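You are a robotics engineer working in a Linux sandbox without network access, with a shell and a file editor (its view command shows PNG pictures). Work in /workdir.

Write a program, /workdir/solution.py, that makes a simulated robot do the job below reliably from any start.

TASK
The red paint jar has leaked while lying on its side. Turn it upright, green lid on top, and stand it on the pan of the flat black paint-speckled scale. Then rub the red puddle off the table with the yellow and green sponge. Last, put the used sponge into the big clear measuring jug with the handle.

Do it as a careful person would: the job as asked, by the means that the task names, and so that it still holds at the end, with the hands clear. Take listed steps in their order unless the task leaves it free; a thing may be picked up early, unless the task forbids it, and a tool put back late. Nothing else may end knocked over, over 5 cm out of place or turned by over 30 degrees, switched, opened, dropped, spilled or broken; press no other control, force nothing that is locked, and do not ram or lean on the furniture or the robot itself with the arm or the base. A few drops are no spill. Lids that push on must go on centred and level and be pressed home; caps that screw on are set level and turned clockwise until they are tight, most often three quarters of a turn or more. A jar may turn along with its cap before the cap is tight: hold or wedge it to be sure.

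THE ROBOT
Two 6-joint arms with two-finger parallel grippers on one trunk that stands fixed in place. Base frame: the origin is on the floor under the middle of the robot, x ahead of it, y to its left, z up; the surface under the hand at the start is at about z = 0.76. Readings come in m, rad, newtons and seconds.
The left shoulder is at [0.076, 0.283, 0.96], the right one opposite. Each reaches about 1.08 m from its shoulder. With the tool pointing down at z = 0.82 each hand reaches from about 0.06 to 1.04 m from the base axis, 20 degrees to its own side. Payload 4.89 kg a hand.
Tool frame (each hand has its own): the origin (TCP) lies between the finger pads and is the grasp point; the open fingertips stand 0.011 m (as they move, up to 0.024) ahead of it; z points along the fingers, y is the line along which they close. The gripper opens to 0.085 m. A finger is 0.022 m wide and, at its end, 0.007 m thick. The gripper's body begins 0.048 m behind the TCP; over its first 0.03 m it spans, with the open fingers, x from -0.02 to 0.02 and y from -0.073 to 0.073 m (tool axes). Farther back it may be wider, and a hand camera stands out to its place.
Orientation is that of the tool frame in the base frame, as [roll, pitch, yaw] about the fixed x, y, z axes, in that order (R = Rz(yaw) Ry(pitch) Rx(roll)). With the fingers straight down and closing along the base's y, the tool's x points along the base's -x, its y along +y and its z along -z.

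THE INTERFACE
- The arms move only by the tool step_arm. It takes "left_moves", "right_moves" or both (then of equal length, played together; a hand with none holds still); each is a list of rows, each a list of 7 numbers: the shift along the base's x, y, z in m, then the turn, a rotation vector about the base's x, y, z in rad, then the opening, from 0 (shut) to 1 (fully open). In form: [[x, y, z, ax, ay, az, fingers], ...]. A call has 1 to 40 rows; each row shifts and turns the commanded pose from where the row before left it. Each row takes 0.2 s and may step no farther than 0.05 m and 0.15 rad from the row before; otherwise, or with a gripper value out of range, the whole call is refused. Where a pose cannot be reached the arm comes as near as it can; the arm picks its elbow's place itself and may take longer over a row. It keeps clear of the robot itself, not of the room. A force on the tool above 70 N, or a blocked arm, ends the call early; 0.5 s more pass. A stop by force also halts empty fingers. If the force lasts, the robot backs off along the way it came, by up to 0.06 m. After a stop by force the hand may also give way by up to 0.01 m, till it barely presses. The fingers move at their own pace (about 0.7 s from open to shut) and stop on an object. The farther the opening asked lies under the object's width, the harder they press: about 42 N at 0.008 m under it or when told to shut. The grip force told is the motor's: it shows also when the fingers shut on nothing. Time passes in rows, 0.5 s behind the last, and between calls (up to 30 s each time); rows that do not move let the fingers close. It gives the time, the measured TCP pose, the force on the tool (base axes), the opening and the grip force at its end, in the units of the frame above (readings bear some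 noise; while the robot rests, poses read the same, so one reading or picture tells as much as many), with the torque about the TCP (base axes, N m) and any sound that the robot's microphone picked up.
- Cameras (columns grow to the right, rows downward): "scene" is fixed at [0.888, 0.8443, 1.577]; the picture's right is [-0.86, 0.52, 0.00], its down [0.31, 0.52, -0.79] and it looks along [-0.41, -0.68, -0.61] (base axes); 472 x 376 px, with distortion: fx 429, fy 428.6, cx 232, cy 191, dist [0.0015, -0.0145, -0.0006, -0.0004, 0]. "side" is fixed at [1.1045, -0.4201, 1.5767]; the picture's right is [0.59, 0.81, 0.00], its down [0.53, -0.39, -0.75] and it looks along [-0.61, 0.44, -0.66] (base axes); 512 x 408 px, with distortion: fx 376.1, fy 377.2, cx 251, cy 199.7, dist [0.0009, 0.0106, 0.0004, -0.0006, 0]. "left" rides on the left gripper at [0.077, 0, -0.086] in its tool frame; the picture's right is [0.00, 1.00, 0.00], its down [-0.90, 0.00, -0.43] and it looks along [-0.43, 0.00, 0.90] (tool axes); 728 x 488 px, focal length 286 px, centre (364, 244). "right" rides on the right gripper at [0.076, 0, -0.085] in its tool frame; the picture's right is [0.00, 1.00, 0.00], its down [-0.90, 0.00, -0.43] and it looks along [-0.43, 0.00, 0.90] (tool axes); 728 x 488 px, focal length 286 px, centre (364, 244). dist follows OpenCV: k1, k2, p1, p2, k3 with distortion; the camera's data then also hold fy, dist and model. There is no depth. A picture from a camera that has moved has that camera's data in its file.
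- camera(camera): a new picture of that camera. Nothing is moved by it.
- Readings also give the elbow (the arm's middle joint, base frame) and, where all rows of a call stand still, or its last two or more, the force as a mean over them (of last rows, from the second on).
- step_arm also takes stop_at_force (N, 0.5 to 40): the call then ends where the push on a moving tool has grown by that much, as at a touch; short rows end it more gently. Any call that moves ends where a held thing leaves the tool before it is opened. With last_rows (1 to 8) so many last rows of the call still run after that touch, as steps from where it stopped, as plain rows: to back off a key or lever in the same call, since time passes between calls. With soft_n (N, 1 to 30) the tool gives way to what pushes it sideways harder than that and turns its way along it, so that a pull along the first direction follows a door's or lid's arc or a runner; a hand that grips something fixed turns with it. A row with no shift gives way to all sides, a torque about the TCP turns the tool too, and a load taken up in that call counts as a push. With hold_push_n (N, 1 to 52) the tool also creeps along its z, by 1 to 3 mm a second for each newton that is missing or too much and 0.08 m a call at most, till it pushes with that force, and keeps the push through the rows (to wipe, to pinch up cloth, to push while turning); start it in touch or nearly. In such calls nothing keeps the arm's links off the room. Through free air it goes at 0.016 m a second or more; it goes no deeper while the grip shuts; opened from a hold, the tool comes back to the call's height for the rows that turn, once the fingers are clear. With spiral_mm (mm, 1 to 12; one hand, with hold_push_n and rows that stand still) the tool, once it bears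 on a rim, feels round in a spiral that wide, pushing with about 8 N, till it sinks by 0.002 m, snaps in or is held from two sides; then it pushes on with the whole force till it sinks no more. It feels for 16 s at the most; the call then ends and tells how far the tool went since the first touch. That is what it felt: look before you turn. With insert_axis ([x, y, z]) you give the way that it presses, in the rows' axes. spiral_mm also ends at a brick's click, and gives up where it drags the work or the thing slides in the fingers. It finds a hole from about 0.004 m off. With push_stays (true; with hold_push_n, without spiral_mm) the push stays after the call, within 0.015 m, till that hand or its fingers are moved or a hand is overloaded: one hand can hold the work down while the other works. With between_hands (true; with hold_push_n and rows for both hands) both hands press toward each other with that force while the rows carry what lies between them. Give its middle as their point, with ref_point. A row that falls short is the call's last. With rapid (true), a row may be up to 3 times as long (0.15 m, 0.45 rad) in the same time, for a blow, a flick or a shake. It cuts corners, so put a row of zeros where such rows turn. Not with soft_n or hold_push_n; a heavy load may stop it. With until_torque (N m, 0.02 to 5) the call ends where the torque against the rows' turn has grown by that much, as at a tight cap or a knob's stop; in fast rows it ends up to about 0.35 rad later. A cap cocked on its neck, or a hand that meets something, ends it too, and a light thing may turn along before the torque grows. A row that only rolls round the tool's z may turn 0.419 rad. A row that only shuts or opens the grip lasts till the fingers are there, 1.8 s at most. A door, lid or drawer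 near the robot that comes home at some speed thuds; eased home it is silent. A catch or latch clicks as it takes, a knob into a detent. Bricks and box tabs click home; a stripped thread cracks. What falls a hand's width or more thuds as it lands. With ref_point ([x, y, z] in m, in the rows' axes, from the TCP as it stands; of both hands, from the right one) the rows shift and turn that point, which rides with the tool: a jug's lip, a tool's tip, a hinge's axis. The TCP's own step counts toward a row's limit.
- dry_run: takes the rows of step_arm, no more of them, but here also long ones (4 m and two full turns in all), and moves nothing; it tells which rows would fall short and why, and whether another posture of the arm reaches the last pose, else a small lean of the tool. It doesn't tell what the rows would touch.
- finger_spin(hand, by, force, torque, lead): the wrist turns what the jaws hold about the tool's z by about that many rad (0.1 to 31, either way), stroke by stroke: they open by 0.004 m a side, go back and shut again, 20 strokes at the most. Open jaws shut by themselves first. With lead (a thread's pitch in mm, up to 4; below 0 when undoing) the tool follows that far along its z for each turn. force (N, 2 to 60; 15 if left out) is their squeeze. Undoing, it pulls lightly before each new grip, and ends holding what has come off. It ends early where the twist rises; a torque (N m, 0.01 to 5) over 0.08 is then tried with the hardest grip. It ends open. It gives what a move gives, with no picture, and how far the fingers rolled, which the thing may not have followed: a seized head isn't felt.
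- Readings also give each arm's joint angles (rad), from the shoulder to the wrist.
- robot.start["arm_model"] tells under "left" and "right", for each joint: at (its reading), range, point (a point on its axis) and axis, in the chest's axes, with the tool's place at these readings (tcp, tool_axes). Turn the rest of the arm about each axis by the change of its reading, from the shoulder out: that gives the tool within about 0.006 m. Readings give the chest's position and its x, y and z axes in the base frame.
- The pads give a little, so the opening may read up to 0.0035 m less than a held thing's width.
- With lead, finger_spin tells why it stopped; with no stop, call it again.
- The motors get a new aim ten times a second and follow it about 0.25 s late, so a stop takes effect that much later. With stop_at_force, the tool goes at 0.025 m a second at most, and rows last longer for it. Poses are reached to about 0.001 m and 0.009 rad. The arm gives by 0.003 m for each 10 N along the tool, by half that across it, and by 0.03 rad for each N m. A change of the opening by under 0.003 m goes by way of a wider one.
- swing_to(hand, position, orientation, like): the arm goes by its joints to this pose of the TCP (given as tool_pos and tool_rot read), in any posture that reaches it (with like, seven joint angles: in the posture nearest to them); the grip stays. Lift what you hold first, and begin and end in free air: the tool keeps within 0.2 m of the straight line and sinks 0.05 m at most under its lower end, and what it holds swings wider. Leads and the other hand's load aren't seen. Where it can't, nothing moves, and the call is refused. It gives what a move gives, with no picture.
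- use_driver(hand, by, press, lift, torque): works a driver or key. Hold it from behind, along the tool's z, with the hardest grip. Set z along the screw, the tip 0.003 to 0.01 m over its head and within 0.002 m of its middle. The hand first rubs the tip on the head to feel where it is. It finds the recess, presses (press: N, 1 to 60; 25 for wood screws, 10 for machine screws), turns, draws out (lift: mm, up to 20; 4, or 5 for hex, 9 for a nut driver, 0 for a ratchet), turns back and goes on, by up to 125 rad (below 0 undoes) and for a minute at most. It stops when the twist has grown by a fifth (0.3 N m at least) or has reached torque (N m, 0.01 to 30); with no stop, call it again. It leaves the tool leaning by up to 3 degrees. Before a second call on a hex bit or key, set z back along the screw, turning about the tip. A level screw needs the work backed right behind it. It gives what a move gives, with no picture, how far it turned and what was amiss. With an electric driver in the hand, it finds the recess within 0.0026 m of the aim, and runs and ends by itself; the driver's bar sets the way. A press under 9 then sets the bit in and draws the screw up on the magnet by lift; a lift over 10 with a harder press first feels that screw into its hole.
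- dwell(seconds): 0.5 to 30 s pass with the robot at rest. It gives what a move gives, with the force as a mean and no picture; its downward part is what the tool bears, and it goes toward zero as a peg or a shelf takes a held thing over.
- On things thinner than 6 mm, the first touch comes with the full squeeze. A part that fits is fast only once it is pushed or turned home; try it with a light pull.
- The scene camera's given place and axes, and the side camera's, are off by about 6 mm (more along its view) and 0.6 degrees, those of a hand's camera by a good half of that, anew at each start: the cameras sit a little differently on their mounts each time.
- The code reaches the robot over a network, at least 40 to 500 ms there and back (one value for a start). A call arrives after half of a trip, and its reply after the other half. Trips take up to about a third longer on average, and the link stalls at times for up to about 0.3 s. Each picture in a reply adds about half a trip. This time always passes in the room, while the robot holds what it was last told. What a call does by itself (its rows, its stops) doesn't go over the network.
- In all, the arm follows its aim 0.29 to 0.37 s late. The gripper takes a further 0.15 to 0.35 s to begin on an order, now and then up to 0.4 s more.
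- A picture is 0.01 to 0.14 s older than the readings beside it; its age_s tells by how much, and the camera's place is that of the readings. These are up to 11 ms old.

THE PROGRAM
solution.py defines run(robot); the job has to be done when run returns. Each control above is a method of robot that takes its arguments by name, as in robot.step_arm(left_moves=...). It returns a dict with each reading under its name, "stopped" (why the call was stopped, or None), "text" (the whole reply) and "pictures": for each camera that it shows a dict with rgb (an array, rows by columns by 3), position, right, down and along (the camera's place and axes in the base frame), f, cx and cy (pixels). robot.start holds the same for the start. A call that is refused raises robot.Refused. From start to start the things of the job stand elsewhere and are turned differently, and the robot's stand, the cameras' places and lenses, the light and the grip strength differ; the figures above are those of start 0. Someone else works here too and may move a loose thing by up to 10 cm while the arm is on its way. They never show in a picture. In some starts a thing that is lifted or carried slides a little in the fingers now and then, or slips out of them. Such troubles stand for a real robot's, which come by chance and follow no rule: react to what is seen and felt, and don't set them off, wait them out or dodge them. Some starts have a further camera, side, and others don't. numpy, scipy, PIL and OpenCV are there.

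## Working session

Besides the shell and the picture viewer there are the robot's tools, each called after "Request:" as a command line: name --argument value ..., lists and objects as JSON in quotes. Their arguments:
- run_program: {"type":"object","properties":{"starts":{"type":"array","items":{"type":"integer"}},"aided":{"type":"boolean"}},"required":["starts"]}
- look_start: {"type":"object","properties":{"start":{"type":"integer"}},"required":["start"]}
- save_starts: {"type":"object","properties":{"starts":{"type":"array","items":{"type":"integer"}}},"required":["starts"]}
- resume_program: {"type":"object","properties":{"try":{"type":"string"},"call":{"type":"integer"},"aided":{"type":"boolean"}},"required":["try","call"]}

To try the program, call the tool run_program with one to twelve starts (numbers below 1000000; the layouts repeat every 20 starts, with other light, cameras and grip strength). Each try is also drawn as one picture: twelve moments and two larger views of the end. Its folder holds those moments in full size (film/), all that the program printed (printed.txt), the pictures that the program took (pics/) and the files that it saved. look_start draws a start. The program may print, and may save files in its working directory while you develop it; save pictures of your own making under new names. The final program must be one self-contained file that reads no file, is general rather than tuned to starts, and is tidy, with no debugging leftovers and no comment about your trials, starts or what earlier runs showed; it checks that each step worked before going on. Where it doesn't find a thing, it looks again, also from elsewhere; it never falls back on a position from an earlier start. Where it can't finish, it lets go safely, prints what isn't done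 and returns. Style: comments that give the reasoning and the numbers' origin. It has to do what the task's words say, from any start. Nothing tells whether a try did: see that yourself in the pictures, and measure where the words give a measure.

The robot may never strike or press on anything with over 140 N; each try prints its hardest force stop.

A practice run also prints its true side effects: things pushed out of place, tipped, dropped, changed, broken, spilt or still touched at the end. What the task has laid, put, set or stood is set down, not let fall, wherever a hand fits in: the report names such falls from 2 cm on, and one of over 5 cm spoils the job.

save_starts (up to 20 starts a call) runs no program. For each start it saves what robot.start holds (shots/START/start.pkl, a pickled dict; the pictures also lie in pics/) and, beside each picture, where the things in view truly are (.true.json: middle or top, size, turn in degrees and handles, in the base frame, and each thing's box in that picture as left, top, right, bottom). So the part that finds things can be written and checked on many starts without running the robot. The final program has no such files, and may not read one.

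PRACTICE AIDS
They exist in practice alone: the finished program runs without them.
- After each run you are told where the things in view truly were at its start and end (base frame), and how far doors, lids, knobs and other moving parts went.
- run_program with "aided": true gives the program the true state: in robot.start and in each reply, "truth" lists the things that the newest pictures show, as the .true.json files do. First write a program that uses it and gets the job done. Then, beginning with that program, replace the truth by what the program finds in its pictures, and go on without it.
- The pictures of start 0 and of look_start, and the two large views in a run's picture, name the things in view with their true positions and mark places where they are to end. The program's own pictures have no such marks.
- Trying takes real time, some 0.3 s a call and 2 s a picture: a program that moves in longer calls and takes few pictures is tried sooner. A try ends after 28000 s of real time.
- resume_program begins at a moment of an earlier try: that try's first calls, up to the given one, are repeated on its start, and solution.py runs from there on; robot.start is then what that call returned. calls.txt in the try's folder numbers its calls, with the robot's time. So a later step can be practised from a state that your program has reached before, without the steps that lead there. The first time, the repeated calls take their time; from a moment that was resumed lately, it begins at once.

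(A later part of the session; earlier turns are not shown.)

```bash
cd /workdir; ls runs runs/002_start0 runs/002_start0/pics; head -c 3500 runs/002_start0/printed.txt; cat runs/002_start0/calls.txt | head -40; cd runs/002_start0; python3 -c "
import cv2,numpy as np
r=lambda n:cv2.imread(n+'.png')
cv2.imwrite('../../dev/v.png',np.vstack([np.hstack([r('jar_a'),r('jar_b')]),np.hstack([r('jar_c'),r('jar_d')])]))
cv2.imwrite('../../dev/v2.png',np.vstack([np.hstack([r('puddle_a'),r('scale_a')]),np.hstack([r('jug_a'),r('jug_b')])]))
cv2.imwrite('../../dev/v3.png',np.vstack([np.hstack([r('grip100'),r('grip65')]),np.hstack([r('grip30'),r('grip0')])]))
"
```

```text
runs:
002_start0

runs/002_start0:
calls.txt
film
film.png
grip0.pkl
grip0.png
grip100.pkl
grip100.png
grip30.pkl
grip30.png
grip65.pkl
grip65.png
jar_a.pkl
jar_a.png
jar_b.pkl
jar_b.png
jar_c.pkl
jar_c.png
jar_d.pkl
jar_d.png
jug_a.pkl
jug_a.png
jug_b.pkl
jug_b.png
pics
printed.txt
puddle_a.pkl
puddle_a.png
scale_a.pkl
scale_a.png
scene.pkl
scene.png
side.pkl
side.png
solution.py

runs/002_start0/pics:
000_left.json
000_left.png
000_right.json
000_right.png
000_scene.json
000_scene.png
000_side.json
000_side.png
002_right.json
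002_right.png
004_right.json
004_right.png
007_right.json
007_right.png
009_right.json
009_right.png
011_right.json
011_right.png
014_left.json
014_left.png
016_left.json
016_left.png
018_left.json
018_left.png
025_right.json
025_right.png
027_right.json
027_right.png
030_right.json
030_right.png
032_right.json
032_right.png
033_side.json
033_side.png
034_scene.json
034_scene.png
[{'name': 'red paint jar', 'centre': [0.813, -0.088, 0.796], 'size': [0.074, 0.072, 0.126], 'yaw': 90.0, 'tilt': 90, 'foot_top_z': [0.76, 0.832]}, {'name': 'paint scale pan', 'top': [0.568, 0.1, 0.778], 'size': [0.146, 0.14], 'yaw': -90.0}, {'name': 'sponge', 'centre': [0.522, -0.084, 0.776], 'corners': [[0.487, -0.125, 0.789], [0.547, -0.132, 0.763], [0.557, -0.043, 0.763], [0.497, -0.036, 0.763]], 'top_z': 0.792}, {'name': 'measuring jug', 'centre': [0.524, 0.498, 0.832], 'size': [0.173, 0.12, 0.145], 'yaw': -166.0, 'tilt': 0, 'foot_top_z': [0.76, 0.905], 'handles': [[0.446, 0.479, 0.84]]}, {'name': 'narrow flat brush', 'centre': [0.696, 0.548, 0.865], 'size': [0.011, 0.011, 0.2], 'yaw': -40.0, 'tilt': 170, 'foot_top_z': [0.765, 0.964]}, {'name': 'wide flat brush', 'centre': [0.705, 0.598, 0.865], 'size': [0.016, 0.011, 0.2], 'yaw': -160.0, 'tilt': 170, 'foot_top_z': [0.765, 0.964]}, {'name': 'detail brush', 'centre': [0.744, 0.565, 0.865], 'size': [0.011, 0.011, 0.2], 'yaw': 80.0, 'tilt': 170, 'foot_top_z': [0.765, 0.964]}]
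 t 2.7 right [0.7991, -0.1069, 0.951] [3.141, -0.001, -3.14] F [0.5, -0.1, -0.2] T [-0.01, -0.01, 0.05] w 0.0853 0.0 stop None []
t: 2.7
left_tool_pos: [0.5571, 0.3441, 1.1726]
left_tool_rot: [3.141, 0.0, -3.14]
left_ft_force: [0.3, 0.3, -0.1]
left_ft_torque: [-0.02, -0.03, -0.01]
left_gripper_width: 0.085
left_gripper_force: 0.0
left_joint angles: [-0.117, -0.014, 0.0, 1.51, 1.496, 1.571, -0.117]
left_elbow: [0.0538, 0.4092, 1.3845]
right_tool_pos: [0.7991, -0.1069, 0.951]
right_tool_rot: [3.141, -0.001, -3.14]
right_ft_force: [0.5, -0.1, -0.2]
right_ft_torque: [-0.01, -0.01, 0.05]
right_gripper_width: 0.0853
right_gripper_force: 0.0
right_joint angles: [0.234, 0.801, 0.0, 0.93, 1.73, 1.571, 0.232]
right_elbow: [0.3551, -0.3444, 1.2584]
right joints allow a turn about the tool's z of: [2.793, -3.142]
chest position: [-0.0001, 0.0001, 0.96]
chest axes: [[1.0, 0.0001, 0.0002], [-0.0001, 1.0, 0.0], [-0.0002, 0.0, 1.0]]
dict_keys(['stopped', 'text', 't', 'left_tool_pos', 'left_tool_rot', 'left_ft_force', 'left_ft_torque', 'left_gripper_width', 'left_gripper_force', 'left_joint angles', 'left_elbow', 'right_tool_pos', 'right_tool_rot', 'right_ft_force', 'right_ft_torque', 'right_gripper_width', 'right_gripper_force', 'right_joint angles', 'right_elbow', "right joints allow a turn about the tool's z of", 'chest position', 'chest axes', 'truth', 'pictures'])
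 t 4.1 right [0.8004, -0.0667, 0.8704] [-3.14, 0.0, -3.14] F [0.2, 0.0, 0.4] T [0.02, 0.01, 0.03] w 0.0853 0.0 stop None []
 t 6.8 right [0.662, -0.0668, 0.9469] [-3.142, 0.525, -3.141] F [-0.8, 0.0, 0.0] T [0.01, 0.0, -0.04] w 0.0853 0.0 stop None []
 t 9.4 right [0.7684, -0.0696, 0.9974] [3.138, -0.351, -3.141] F [-0.4, 0.0, 0.2] T [0.0, -0.01, 0.02] w 0.0853 0.0 stop None []
 t 11.5 right [0.6168, -0.2228, 0.9976] [3.14, -0.44, 3.138] F [-0.4, -0.2, -0.1] T [-0.01, -0.01, -0.02] w 0.0853 0.0 stop None []
 t 13.4 left [0.5183, 0.4977, 1.1] [-3.136, -0.436, -3.14] F [-0.4, -1.0, 0.3] T [0.03, -0.03, -0.02] w 0.085 0.0 stop None []
 t 15.0 left [0.5411, 0.4958, 0.9985] [3.138, -0.002, -3.138] F [-0.5, 0.3, 0.5] T [-0.01, -0.01, 0.0] w 0.085 0.0 stop None []
 t 18.1 left [0.6199, 0.1037, 0.9998] [3.138, -0.43, 3.136] F [0.4, -0.1, 0.6] T [-0.02, 0.02, 0.01] w 0.085 0.1 stop None []
 t 21.8 left [0.5502, 0.1189, 1.1011] [-3.136, 0.0, -1.567] F [0.6, -0.1, 0.3] T [0.02, -0.02, -0.04] w 0.085 0.0 stop None []
 t 23.2 right [0.5494, -0.1515, 1.1007] [-3.141, 0.006, 3.14]1 2.7 s step_arm
2 2.8 s camera
3 4.1 s step_arm
4 4.2 s camera
5 6.8 s step_arm
6 6.8 s camera
7 9.4 s step_arm
8 9.5 s camera
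9 11.5 s step_arm
10 11.6 s camera
11 13.4 s step_arm
12 13.4 s camera
13 15.0 s step_arm
14 15.1 s camera
15 18.1 s step_arm
16 18.2 s camera
17 21.8 s step_arm
18 23.2 s step_arm
19 28.1 s step_arm
20 29.3 s step_arm
21 29.4 s camera
22 31.2 s step_arm
23 31.2 s camera
24 33.4 s step_arm
25 33.4 s camera
26 35.2 s step_arm
27 35.3 s camera
28 35.4 s camera
29 35.5 s camera
```

View /workdir/dev/v.png

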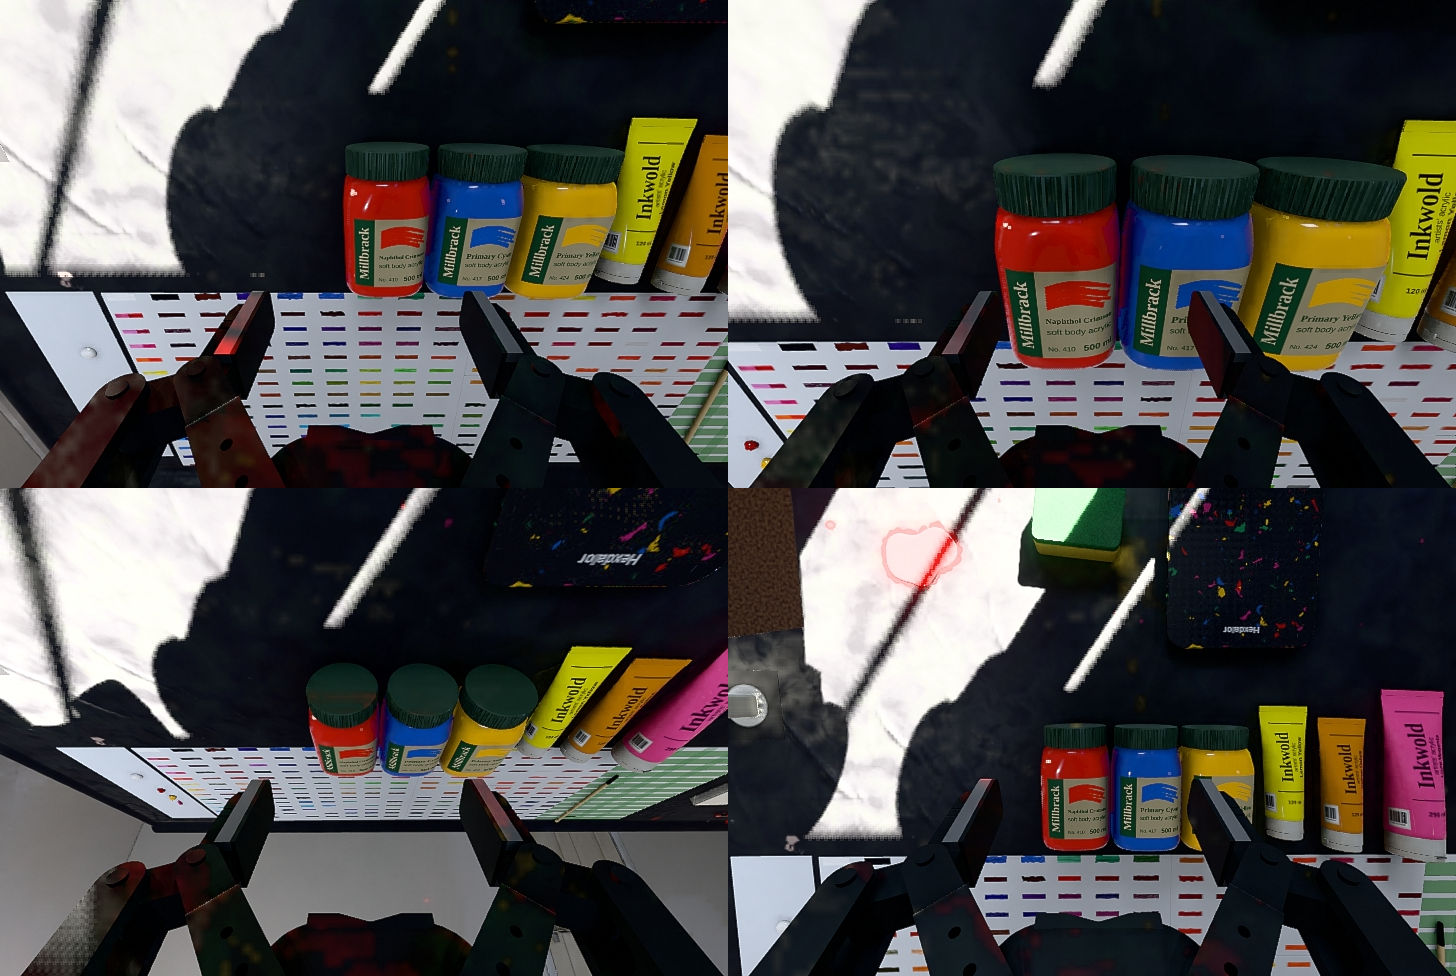

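View /workdir/dev/v2.png

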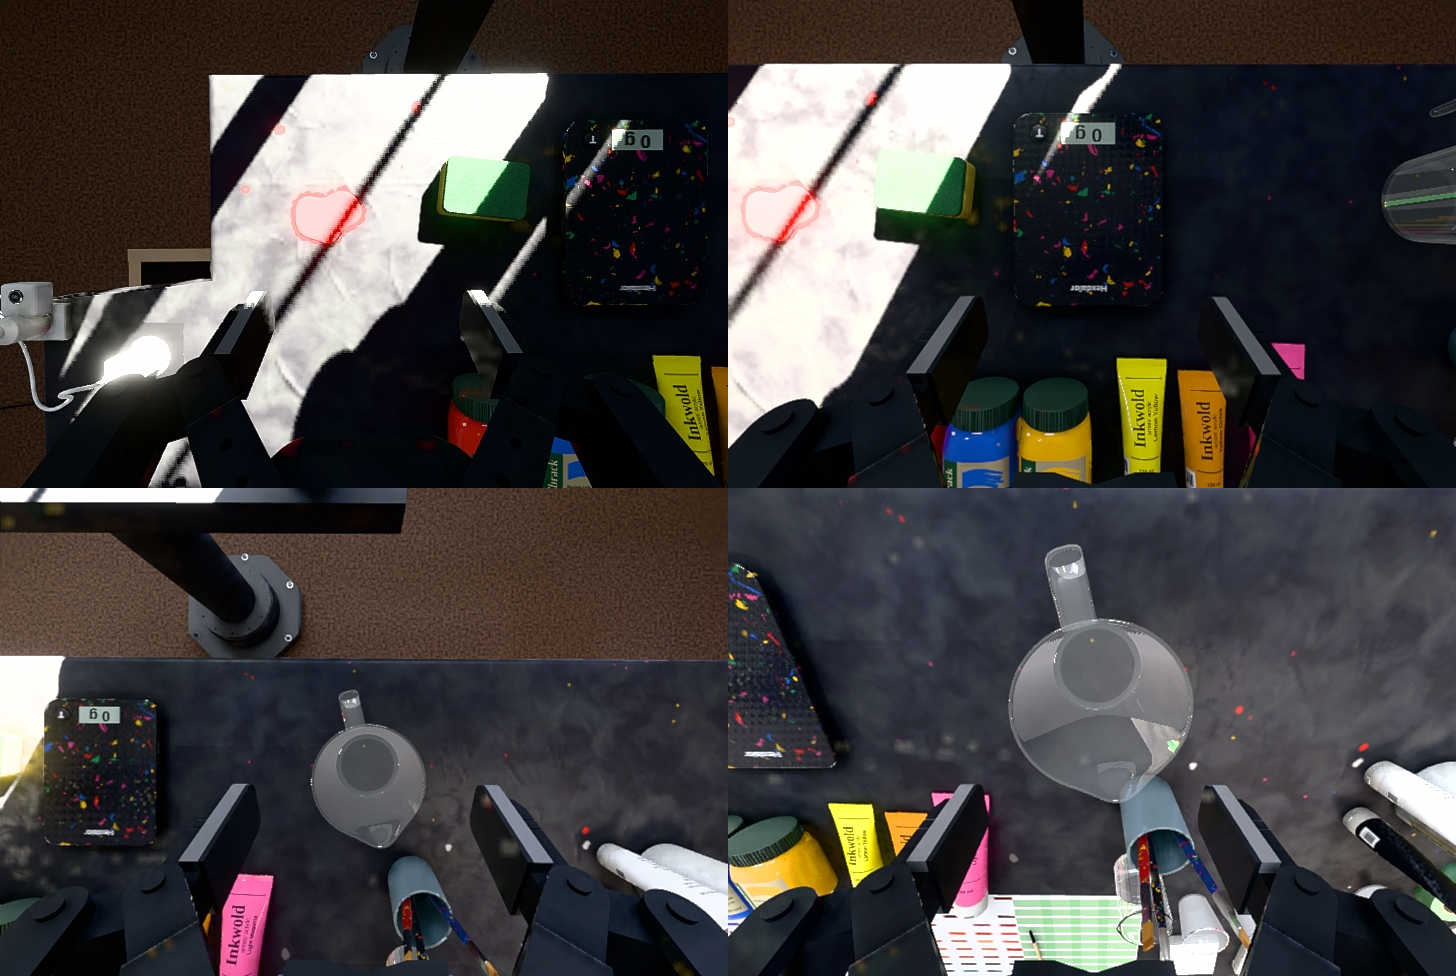

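View /workdir/dev/v3.png

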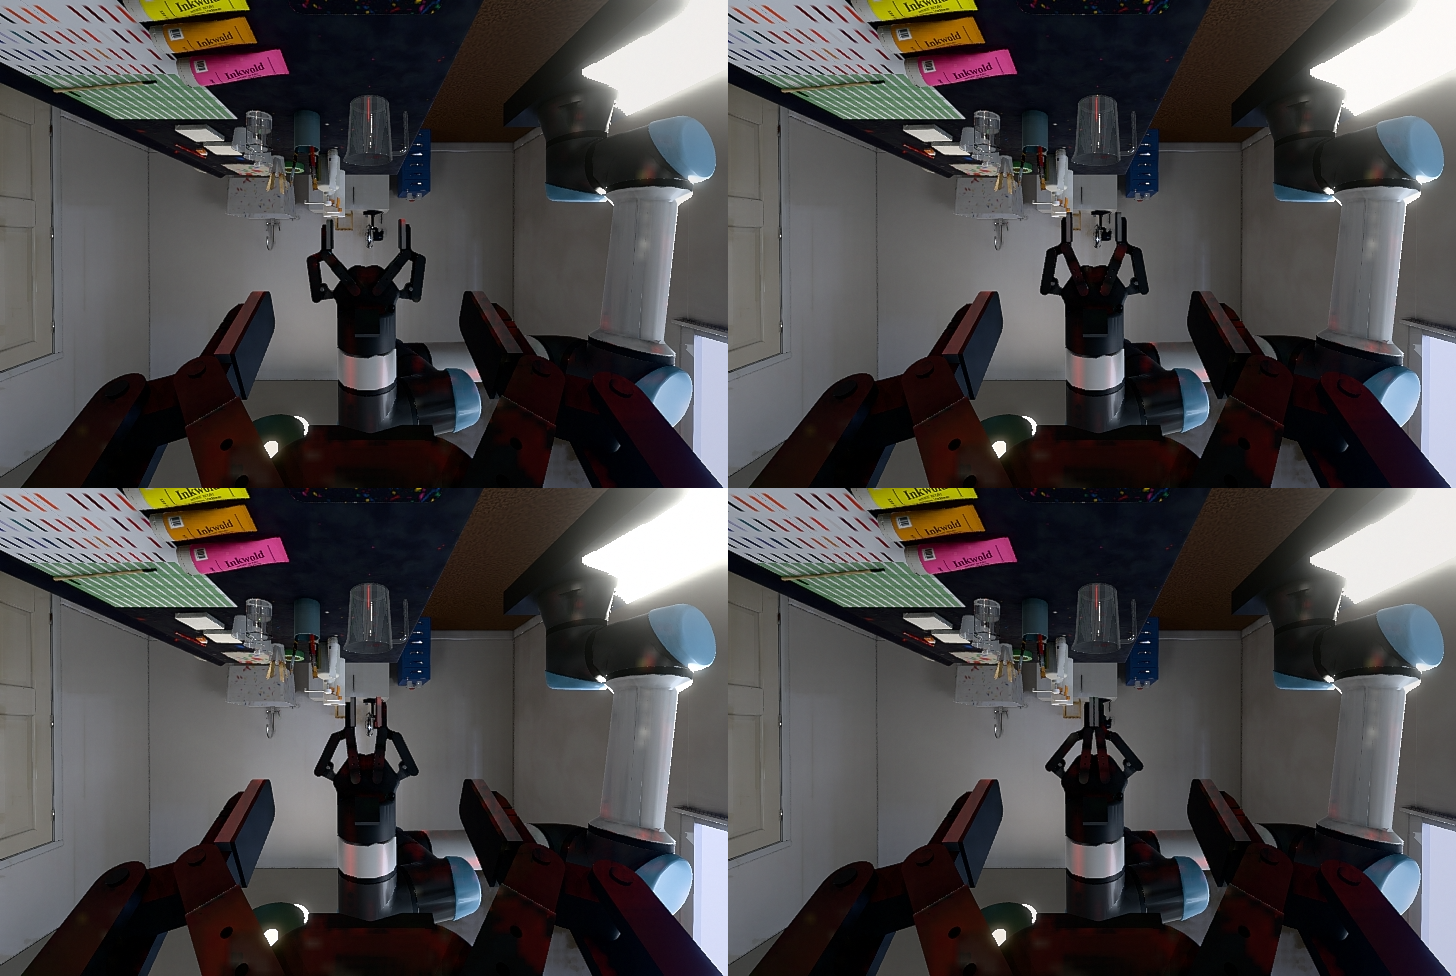

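```bash
cd /workdir; cat > dev/base.py <<'E'
import numpy as np, cv2, pickle
from scipy.spatial.transform import Rotation as Rot
np.set_printoptions(precision=4,suppress=True)
DOWN=np.diag([-1.,1,-1])
def Ry(a):return Rot.from_euler('y',a,degrees=True).as_matrix()
def Rz(a):return Rot.from_euler('z',a,degrees=True).as_matrix()
def Rx(a):return Rot.from_euler('x',a,degrees=True).as_matrix()
class B:
    def __init__(s,robot):
        s.r=robot;s.last=robot.start;s.g={h:min(1,robot.start[h+'_gripper_width']/0.085) for h in('left','right')};s.n=0
        s.cmd={h:s.pose(h) for h in s.g};s.T={}
        s.tr(robot.start)
    def tr(s,r):
        for t in r.get('truth') or []: s.T[t['name']+('%.2f'%t['centre'][1] if t['name']=='paint jar lid' else '')]=t
    def pose(s,h):
        return np.array(s.last[h+'_tool_pos']),Rot.from_euler('xyz',s.last[h+'_tool_rot']).as_matrix()
    def show(s,h,tag=''):
        l=s.last;p,R=s.pose(h)
        print(tag,'t',l['t'],h[0],p,'err',((p-s.cmd[h][0])*1000).round(1),np.degrees(Rot.from_matrix(R@s.cmd[h][1].T).as_rotvec()).round(1),'F',l[h+'_ft_force'],'T',l[h+'_ft_torque'],'w',l[h+'_gripper_width'],l[h+'_gripper_force'],l['stopped'] or '',{k:v for k,v in l.items() if 'sound' in k or 'mean' in k} or '')
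    def go(s,h,p=None,R=None,g=None,step=0.04,turn=0.12,tag='',rest=2,**k):
        p0,R0=s.cmd[h]
        p=p0 if p is None else np.array(p,float);R=R0 if R is None else R
        if g is not None:s.g[h]=g
        rv=Rot.from_matrix(R@R0.T).as_rotvec();d=p-p0
        n=int(max(1,np.ceil(np.linalg.norm(d)/step),np.ceil(np.linalg.norm(rv)/turn)))
        rows=[[*map(float,d/n),*map(float,rv/n),s.g[h]]]*n+[[0,0,0,0,0,0,s.g[h]]]*rest
        s.cmd[h]=(p,R)
        while rows:
            s.last=s.r.step_arm(**{h+'_moves':rows[:40]},**k);rows=rows[40:]
            if s.last['stopped']:s.cmd[h]=s.pose(h);break
        s.show(h,tag)
        return s.last
    def by(s,h,d,**k): return s.go(h,s.cmd[h][0]+d,**k)
    def rows(s,h,rows,tag='',**k):
        p,R=s.cmd[h]
        for r in rows: p=p+r[:3];R=Rot.from_rotvec(r[3:6]).as_matrix()@R
        s.cmd[h]=(p,R)
        s.last=s.r.step_arm(**{h+'_moves':[[float(x) for x in r] for r in rows]},**k);s.g[h]=rows[-1][6];s.show(h,tag);return s.last
    def grip(s,h,g):
        return s.rows(h,[[0,0,0,0,0,0,g]]*3,'grip')
    def pic(s,c,name,show=()):
        r=s.r.camera(camera=c);p=r['pictures'][c];s.tr(r)
        pickle.dump({**p,'truth':r.get('truth'),'read':{k:v for k,v in s.last.items() if k!='pictures'}},open(name+'.pkl','wb'))
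        cv2.imwrite(name+'.png',p['rgb'][...,::-1])
        for t in r.get('truth') or []:
            if any(w in t['name'] for w in show): print('    ',t['name'],t.get('centre'),t.get('yaw'),t.get('tilt'),t.get('corners',''))
        return p
E
cat dev/base.py > solution.py; cat >> solution.py <<'E'
def run(robot):
    b=B(robot);h='right';J=('jar',)
    c=np.array(b.T['red paint jar']['centre']);pan=np.array(b.T['paint scale pan']['top'])
    R=Ry(-20)@DOWN
    g=c+[0.003,0,0]
    b.go(h,g+[0,0,0.10],R); b.pic(h,'a0',J)
    b.go(h,g+[0,-0.006,0.045],R,step=0.015); b.pic(h,'a1',J)
    b.go(h,g+[0,-0.016,0.024],R,step=0.003); b.pic(h,'a2',J)
    b.go(h,g+[0,-0.055,0.020],R,step=0.004); b.pic(h,'a3',J)
    b.go(h,g+[0,-0.050,0.0],Ry(-45)@DOWN,step=0.005,turn=0.08); b.pic(h,'a4',J)
    r=b.grip(h,0); print(r['text']);b.pic(h,'a5',J)
    b.by(h,[0,0,0.015],step=0.005); b.pic(h,'a6',J)
    b.by(h,[-0.10,0,0.0],step=0.015)
    b.go(h,b.cmd[h][0]+[-0.03,0,0.01],Rz(-70)@Ry(-45)@DOWN,step=0.015); b.pic(h,'a7',J)
    b.go(h,b.cmd[h][0]+[0,0,0.035],Rz(-70)@Ry(0)@DOWN,step=0.015)
    b.go(h,b.cmd[h][0]+[0,0,0.005],Rz(-70)@Ry(45)@DOWN,step=0.015); b.pic(h,'a8',J)
    b.go(h,[pan[0],pan[1],b.cmd[h][0][2]],step=0.02); b.pic(h,'a9',J)
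    r=b.by(h,[0,0,-0.03],step=0.002,stop_at_force=4);print(r['text'])
    b.go(h,tag='still');b.pic(h,'b0',J)
    b.grip(h,1); b.pic(h,'b1',J)
    b.by(h,-0.12*b.cmd[h][1][:,2],step=0.015); b.pic(h,'b2',J)
    b.pic('side','b3',J)
E
cat > dev/tile.py <<'E'
import cv2,numpy as np,sys,glob
# tile.py out cols width files...
out,cols,w=sys.argv[1],int(sys.argv[2]),int(sys.argv[3]);ims=[]
h=int(w*488/728)
for f in sys.argv[4:]:
    im=cv2.imread(f);s=min(w/im.shape[1],h/im.shape[0]);im=cv2.resize(im,None,fx=s,fy=s,interpolation=cv2.INTER_AREA)
    t=np.zeros((h,w,3),np.uint8);t[:min(h,im.shape[0]),:min(w,im.shape[1])]=im[:h,:w]
    cv2.putText(t,'/'.join(f.split('/')[-1:])[:-4],(3,14),0,0.5,(0,255,255),1);ims.append(t)
while len(ims)%cols:ims.append(np.zeros_like(ims[0]))
cv2.imwrite(out,np.vstack([np.hstack(ims[i:i+cols]) for i in range(0,len(ims),cols)]))
E
```

```text
(no output)
```

Request:
run_program --starts '[0]' --aided true

```text
start 0: the program ran to its end; ended at 44 s after 30 calls; force stops 0; side effects: none; picture: runs/003_start0/film.png
truly, at the start (base frame, m): red paint jar middle [0.813, -0.088, 0.796], turned 90.0 degrees; paint scale pan top [0.568, 0.1, 0.778], turned -90.0 degrees; sponge middle [0.522, -0.084, 0.776]; measuring jug middle [0.524, 0.498, 0.832], turned -166.0 degrees; narrow flat brush middle [0.696, 0.548, 0.865], turned -40.0 degrees; wide flat brush middle [0.705, 0.598, 0.865], turned -160.0 degrees; detail brush middle [0.744, 0.565, 0.865], turned 80.0 degrees
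truly, at the end (base frame, m): red paint jar middle [0.566, 0.109, 0.841], turned 23.0 degrees; paint scale pan top [0.568, 0.1, 0.778], turned -90.0 degrees; sponge middle [0.522, -0.084, 0.776]; measuring jug middle [0.524, 0.498, 0.832], turned -166.0 degrees; paint jar lid middle [0.566, 0.109, 0.896], turned 23.0 degrees; paint scale middle [0.55, 0.1, 0.769], turned -90.0 degrees; paint scale tare button middle [0.464, 0.045, 0.779], slid to -0.0 (shut 0.0, open 0.002); paint jar lid middle [0.759, -0.011, 0.796], turned 90.0 degrees; paint jar lid middle [0.76, 0.065, 0.796], turned 90.0 degrees; blue paint jar middle [0.814, -0.011, 0.796], turned 90.0 degrees; yellow paint jar middle [0.815, 0.065, 0.796], turned 90.0 degrees; lemon paint tube middle [0.8, 0.162, 0.773], turned -91.0 degrees; lemon tube lid middle [0.878, 0.16, 0.783], turned to -0.0 degrees (shut 0.0, open 150.0); ochre paint tube middle [0.815, 0.233, 0.773], turned -92.0 degrees; narrow flat brush middle [0.696, 0.548, 0.865], turned -40.0 degrees; ochre tube lid middle [0.893, 0.231, 0.783], turned to -0.0 degrees (shut 0.0, open 150.0)
truly, parts that move: lemon tube lid turns from 0 (shut) to 150 (open) degrees: -0 at the start, -0 to -0 on the way, -0 at the end; ochre tube lid turns from 0 (shut) to 150 (open) degrees: -0 at the start, -0 to -0 on the way, -0 at the end; paint scale tare button slides from 0 (shut) to 2 (open) mm: -0 at the start, -0 to -0 on the way, -0 at the end
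92, 1.3845]
right_tool_pos: [0.569, 0.1001, 0.8395]
right_tool_rot: [3.137, -0.782, 1.923]
right_ft_force: [0.5, 0.3, -4.1]
right_ft_torque: [-0.02, -0.05, 0.03]
right_gripper_width: 0.0744
right_gripper_force: 41.0
right_joint angles: [0.365, 0.709, 0.0, 1.635, 2.363, 0.789, 1.593]
right_elbow: [0.3159, -0.3165, 1.2818]
right joints allow a turn about the tool's z of: [1.396, -4.538]
chest position: [0.0001, 0.0001, 0.96]
chest axes: [[1.0, 0.0, -0.0001], [0.0, 1.0, 0.0], [0.0001, 0.0, 1.0]]
stopped in row 15 (right hand): the force on the tool changed by as much as was asked; the commanded pose now lies on the row's line, as far along as the tool got
still t 38.4 r [0.569  0.1003 0.8395] err [0.  0.2 0. ] [ 0.1  0.  -0. ] F [-0.8, 0.0, -4.4] T [0.02, -0.01, -0.02] w 0.0744 41.1  {'left_mean force': [0.11, -0.22, -0.2], 'right_mean force': [0.04, -0.15, -4.34]}
     red paint jar [0.566, 0.108, 0.842] 21.0 2 
     paint jar lid [0.568, 0.109, 0.897] 21.0 2 
     paint jar lid [0.76, 0.065, 0.796] 90.0 90 
     paint jar lid [0.759, -0.011, 0.796] 90.0 90 
     yellow paint jar [0.815, 0.065, 0.796] 90.0 90 
     blue paint jar [0.814, -0.011, 0.796] 90.0 90 
grip t 40.2 r [0.569  0.1003 0.8395] err [0.  0.2 0. ] [ 0.1  0.  -0. ] F [0.4, 0.7, 0.0] T [0.02, 0.01, 0.01] w 0.0855 0.0  {'left_mean force': [0.03, 0.17, 0.16], 'right_mean force': [-0.02, -0.11, -1.03]}
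     red paint jar [0.566, 0.109, 0.841] 23.0 0 
     paint jar lid [0.566, 0.109, 0.896] 23.0 0 
     paint jar lid [0.76, 0.065, 0.796] 90.0 90 
     paint jar lid [0.759, -0.011, 0.796] 90.0 90 
     yellow paint jar [0.815, 0.065, 0.796] 90.0 90 
     blue paint jar [0.814, -0.011, 0.796] 90.0 90 
 t 43.2 r [0.5974 0.0195 0.9243] err [-0.3 -1.  -0.3] [ 0. -0. -0.] F [0.4, -0.2, -0.1] T [0.01, 0.0, -0.03] w 0.0855 0.1  {'left_mean force': [-0.01, 0.29, -0.1], 'right_mean force': [0.02, 0.11, -0.34]}
     red paint jar [0.566, 0.109, 0.841] 23.0 0 
     paint jar lid [0.566, 0.109, 0.896] 23.0 0 
     paint jar lid [0.759, -0.011, 0.796] 90.0 90 
     paint jar lid [0.76, 0.065, 0.796] 90.0 90 
     blue paint jar [0.814, -0.011, 0.796] 90.0 90 
     yellow paint jar [0.815, 0.065, 0.796] 90.0 90 
     red paint jar [0.566, 0.109, 0.841] 23.0 0 
     paint jar lid [0.566, 0.109, 0.896] 23.0 0 
     paint jar lid [0.759, -0.011, 0.796] 90.0 90 
     paint jar lid [0.76, 0.065, 0.796] 90.0 90 
     blue paint jar [0.814, -0.011, 0.796] 90.0 90 
     yellow paint jar [0.815, 0.065, 0.796] 90.0 90
```

```bash
cd /workdir/runs/003_start0; grep -v -e '^left' -e '^right' -e '^chest' -e 'lid' -e yellow printed.txt | cut -c1-230 | head -42; python3 ../../dev/tile.py ../../dev/v.png 4 364 a?.png b[23].png
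```

```text
 t 3.3 r [ 0.8154 -0.0905  0.8973] err [-0.6 -2.5  1.3] [ 0.  -0.2  0.2] F [0.1, 0.0, -0.5] T [-0.03, -0.01, -0.01] w 0.0853 0.1  {'left_mean force': [-0.16, -0.11, -0.06], 'right_mean force': [1.03, -0.2, -0.21]}
     red paint jar [0.813, -0.088, 0.796] 90.0 90 
     blue paint jar [0.814, -0.011, 0.796] 90.0 90 
 t 5.3 r [ 0.8155 -0.0949  0.8422] err [-0.5 -0.9  1.2] [ 0.  -0.2  0.2] F [-0.6, -0.7, 0.0] T [-0.03, 0.04, -0.01] w 0.0853 0.1  {'left_mean force': [0.13, 0.28, 0.11], 'right_mean force': [0.39, 0.2, 0.18]}
     red paint jar [0.813, -0.088, 0.796] 90.0 90 
     blue paint jar [0.814, -0.011, 0.796] 90.0 90 
 t 8.1 r [ 0.8166 -0.1013  0.829 ] err [0.6 2.7 9. ] [ 1.5 -0.6  0.2] F [-0.5, 4.6, 15.4] T [0.76, 0.09, -0.04] w 0.0855 1.5  {'left_mean force': [-0.34, 0.05, -0.07], 'right_mean force': [-0.08, 5.38, 15.26]}
     red paint jar [0.813, -0.091, 0.796] 90.0 90 
     blue paint jar [0.814, -0.011, 0.796] 90.0 90 
 t 11.3 r [ 0.8154 -0.1417  0.8161] err [-0.6  1.3  0.1] [ 0.1 -0.2  0.2] F [-0.4, 1.1, -0.1] T [0.03, -0.01, 0.0] w 0.0851 0.4  {'left_mean force': [-0.07, -0.07, 0.0], 'right_mean force': [0.1, 1.08, 0.62]}
     red paint jar [0.814, -0.135, 0.796] 92.0 90 
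     blue paint jar [0.814, -0.011, 0.796] 90.0 90 
 t 13.9 r [ 0.8145 -0.1399  0.8042] err [-1.5 -1.9  8.2] [0.5 0.4 0.2] F [-1.2, -2.0, 16.0] T [0.11, 0.63, 0.07] w 0.0851 0.1  {'left_mean force': [-0.12, -0.32, 0.08], 'right_mean force': [-1.28, -2.83, 15.95]}
     red paint jar [0.812, -0.135, 0.797] 92.0 93 
     blue paint jar [0.814, -0.011, 0.796] 90.0 90 
grip t 16.3 r [ 0.8149 -0.1386  0.8048] err [-1.1 -0.6  8.8] [0.8 0.3 0.1] F [-0.9, -1.3, 16.0] T [0.32, 0.57, 0.06] w 0.0744 41.5  {'left_mean force': [-0.14, 0.06, 0.1], 'right_mean force': [-0.44, -1.02, 15.99]}
t: 16.3
     red paint jar [0.812, -0.138, 0.796] 88.0 90 
     blue paint jar [0.814, -0.011, 0.796] 90.0 90 
 t 18.4 r [ 0.8159 -0.1399  0.8099] err [-0.1 -1.9 -1.1] [ 0.1  0.1 -0. ] F [-0.7, -0.2, -6.4] T [0.0, -0.03, 0.01] w 0.0744 41.7  {'left_mean force': [-0.06, -0.11, -0.31], 'right_mean force': [0.01, 0.05, -5.09]}
     red paint jar [0.813, -0.14, 0.801] 88.0 90 
     blue paint jar [0.814, -0.011, 0.796] 90.0 90 
 t 21.0 r [ 0.7151 -0.1398  0.8124] err [-0.9 -1.8  1.4] [ 0.1  0.1 -0. ] F [-0.4, 0.6, -4.5] T [0.0, 0.0, 0.01] w 0.0744 40.8  {'left_mean force': [0.29, 0.06, -0.12], 'right_mean force': [-0.18, -0.07, -5.26]}
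 t 24.3 r [ 0.6857 -0.1389  0.822 ] err [-0.3 -0.9  1. ] [-0.1 -0.1  0.2] F [0.4, 0.4, -5.6] T [-0.01, 0.0, 0.0] w 0.0744 41.5  {'left_mean force': [0.16, 0.07, 0.04], 'right_mean force': [-0.19, -0.04, -5.16]}
     red paint jar [0.685, -0.136, 0.813] 18.0 91 
     blue paint jar [0.814, -0.011, 0.796] 90.0 90 
 t 26.9 r [ 0.6845 -0.139   0.8575] err [-1.5 -1.   1.5] [-0.2 -0.1  0.1] F [0.2, -0.3, -5.4] T [0.0, 0.02, 0.03] w 0.0744 41.3  {'left_mean force': [-0.07, 0.12, -0.12], 'right_mean force': [-0.02, 0.61, -4.89]}
 t 29.4 r [ 0.6858 -0.1387  0.8621] err [-0.2 -0.7  1.1] [-0.  -0.2 -0. ] F [0.0, 0.5, -5.5] T [-0.06, -0.03, -0.01] w 0.0744 40.9  {'left_mean force': [-0.05, -0.02, 0.21], 'right_mean force': [-0.22, 0.02, -4.69]}
     red paint jar [0.683, -0.13, 0.865] 21.0 2 
     blue paint jar [0.814, -0.011, 0.796] 90.0 90 
 t 33.4 r [0.5678 0.0991 0.8624] err [-0.2 -0.9  1.4] [-0.  -0.2 -0. ] F [-0.2, -0.7, -4.6] T [-0.04, -0.02, 0.0] w 0.0744 41.6  {'left_mean force': [0.12, 0.26, 0.04], 'right_mean force': [-0.27, 0.04, -5.13]}
     red paint jar [0.565, 0.107, 0.865] 21.0 2 
     blue paint jar [0.814, -0.011, 0.796] 90.0 90 
 t 37.1 r [0.569  0.1001 0.8395] err [0. 0. 0.] [0. 0. 0.] F [0.5, 0.3, -4.1] T [-0.02, -0.05, 0.03] w 0.0744 41.0 stopped in row 15 (right hand): the force on the tool changed by as much as was asked; the commanded pose now lies 
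t: 37.1
stopped in row 15 (right hand): the force on the tool changed by as much as was asked; the commanded pose now lies on the row's line, as far along as the tool got
still t 38.4 r [0.569  0.1003 0.8395] err [0.  0.2 0. ] [ 0.1  0.  -0. ] F [-0.8, 0.0, -4.4] T [0.02, -0.01, -0.02] w 0.0744 41.1  {'left_mean force': [0.11, -0.22, -0.2], 'right_mean force': [0.04, -0.15, -4.34]}
     red paint jar [0.566, 0.108, 0.842] 21.0 2 
     blue paint jar [0.814, -0.011, 0.796] 90.0 90 
grip t 40.2 r [0.569  0.1003 0.8395] err [0.  0.2 0. ] [ 0.1  0.  -0. ] F [0.4, 0.7, 0.0] T [0.02, 0.01, 0.01] w 0.0855 0.0  {'left_mean force': [0.03, 0.17, 0.16], 'right_mean force': [-0.02, -0.11, -1.03]}
     red paint jar [0.566, 0.109, 0.841] 23.0 0 
     blue paint jar [0.814, -0.011, 0.796] 90.0 90 
```

View /workdir/dev/v.png

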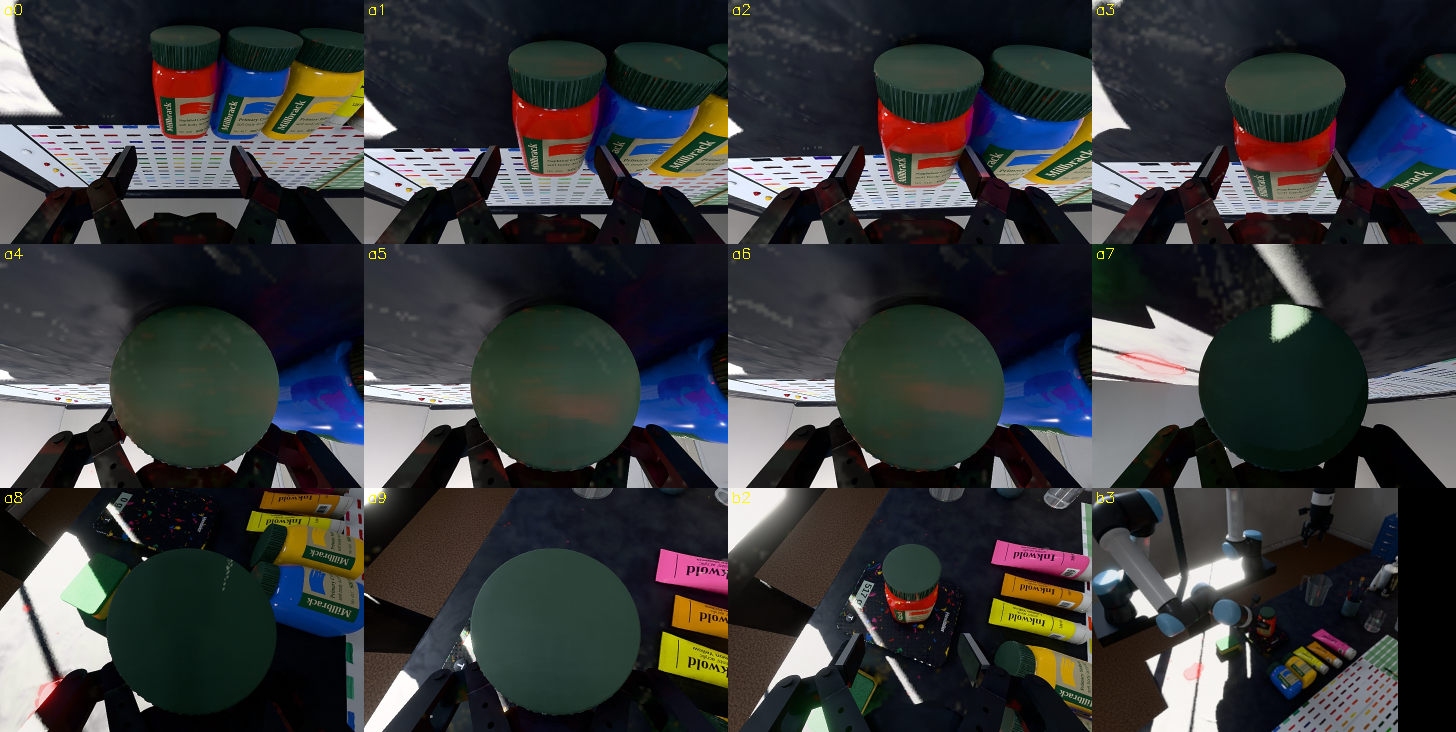

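```bash
cd /workdir/runs/003_start0; python3 -c "
import cv2,numpy as np
def c(n,x0,y0,x1,y1,s): 
    im=cv2.imread(n+'.png')[y0:y1,x0:x1]; im=(255*(im/255.)**0.6).astype(np.uint8); return cv2.resize(im,None,fx=s,fy=s,interpolation=cv2.INTER_CUBIC)
a=c('a3',230,90,550,410,1.5);b=c('b2',290,100,450,260,3);d=c('../002_start0/grip100',300,200,440,340,480/140)
e=c('../002_start0/grip30',300,190,440,330,480/140);f=c('../002_start0/jar_c',290,160,450,320,3);g=c('b1',200,100,520,420,1.5)
cv2.imwrite('../../dev/v.png',np.vstack([np.hstack([a,b,f]),np.hstack([d,e,g])]))"
```

```text
(no output)
```

View /workdir/dev/v.png

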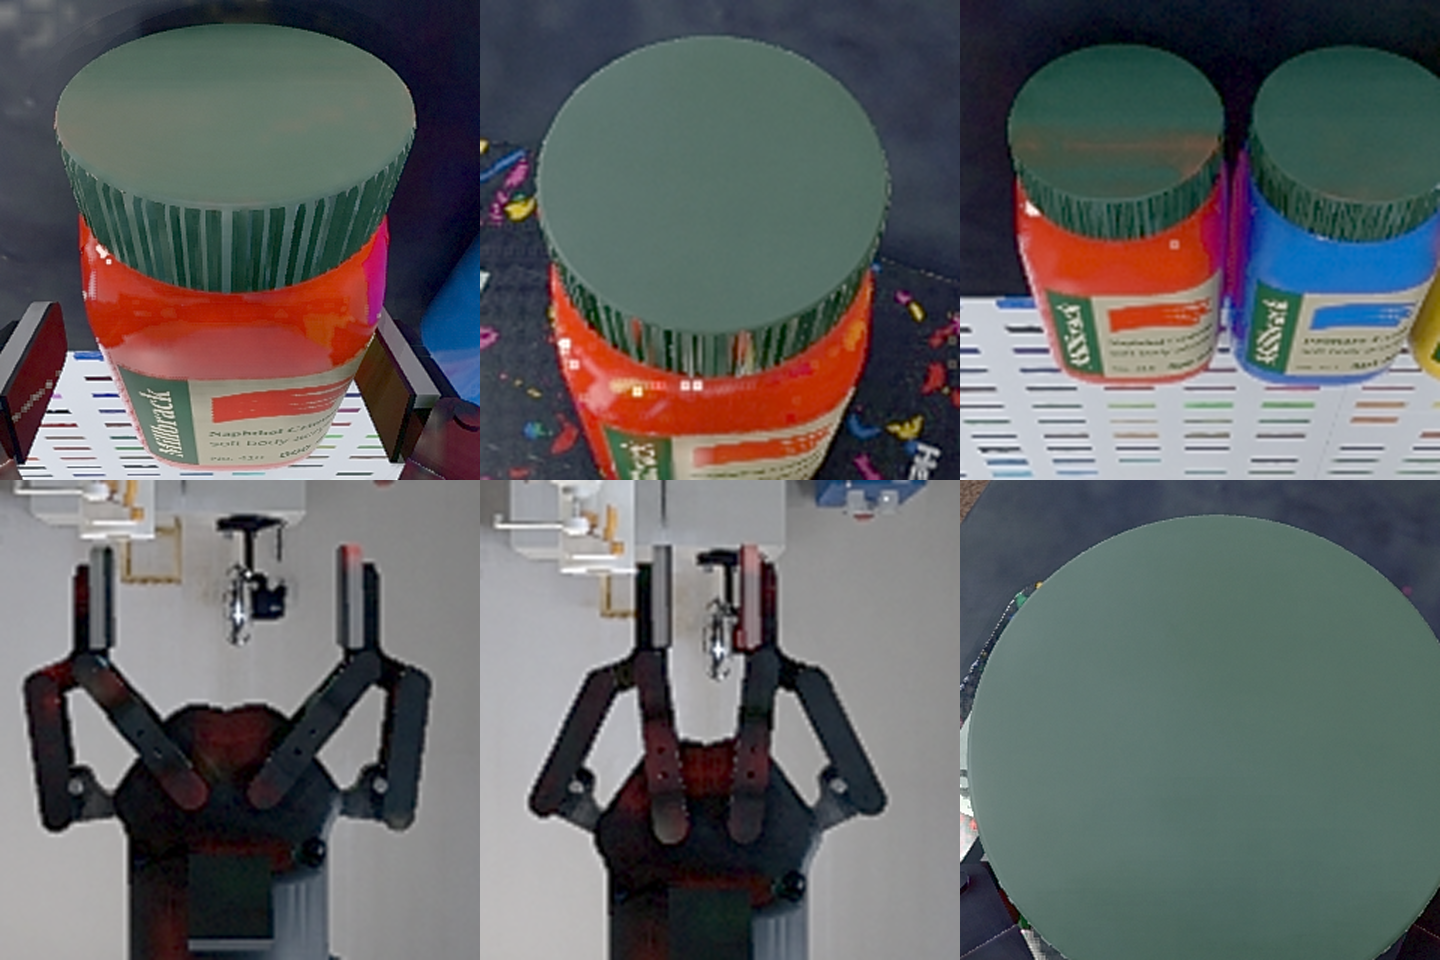

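```bash
cd /workdir; cat dev/base.py > solution.py; cat >> solution.py <<'E'
def ray(p,u,v,z):
    d=p['along']+p['right']*(u-p['cx'])/p['f']+p['down']*(v-p['cy'])/p['f'];return p['position']+d*(z-p['position'][2])/d[2]
def run(robot):
    b=B(robot);h='right';J=('sponge',)
    S=b.T['sponge'];c=np.array(S['centre']);k=np.array(S['corners'])[:,:2]
    e=[k[1]-k[0],k[2]-k[1]];e.sort(key=np.linalg.norm);yaw=np.degrees(np.arctan2(e[1][1],e[1][0]));yaw=(yaw+90)%180-90
    pud=ray(robot.start['pictures']['right'],350,147,0.76);print(yaw,pud)
    R=Rz(yaw)@DOWN
    b.go(h,[c[0],c[1],0.88],R); b.pic(h,'a0',J)
    b.go(h,[c[0],c[1],0.790],R,step=0.015)
    for g in (0.66,0.6,0.54,0.48):
        b.grip(h,g)
    b.pic(h,'a1',J)
    b.by(h,[0,0,0.04],step=0.01); b.pic(h,'a2',J)
    b.go(h,[pud[0],pud[1],0.805],DOWN,step=0.02); b.pic(h,'a3',J)
    b.by(h,[0,0,-0.03],step=0.002,stop_at_force=3);b.go(h)
    for i in range(4):
        b.by(h,[0,0,-0.001])
    b.pic(h,'a4',J)
    g=b.g[h]
    r=b.rows(h,[[0,0.01,0,0,0,0,g]]*4+[[0,-0.01,0,0,0,0,g]]*8+[[0,0.01,0,0,0,0,g]]*4,hold_push_n=8);print(r['text'].split('\n')[-1]);b.pic(h,'a5',J)
    b.cmd[h]=b.pose(h)
    b.by(h,[0,0,0.12]);b.pic(h,'a6',J)
    b.go(h,[pud[0]+0.1,pud[1],0.95],Ry(20)@DOWN);b.pic(h,'a7',J)
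    b.go(h,[pud[0],pud[1],0.805],DOWN,step=0.02)
    b.by(h,[0,0,-0.03],step=0.002,stop_at_force=3)
    r=b.rows(h,([[0,0.01,0,0,0,0,g]]*4+[[0,-0.01,0,0,0,0,g]]*8+[[0,0.01,0,0,0,0,g]]*4)*2,hold_push_n=8);b.pic(h,'a8',J)
    b.cmd[h]=b.pose(h)
    b.by(h,[0,0,0.12])
    b.go(h,[pud[0]+0.1,pud[1],0.95],Ry(20)@DOWN);b.pic(h,'a9',J)
    b.go(h,[0.55,-0.05,0.92],Rx(45)@Rz(90)@DOWN)
    b.go('left',[0.55,0.10,1.07],Rx(-45)@DOWN);b.pic('left','b0',J);b.pic(h,'b1',J)
E
```

```text
(no output)
```

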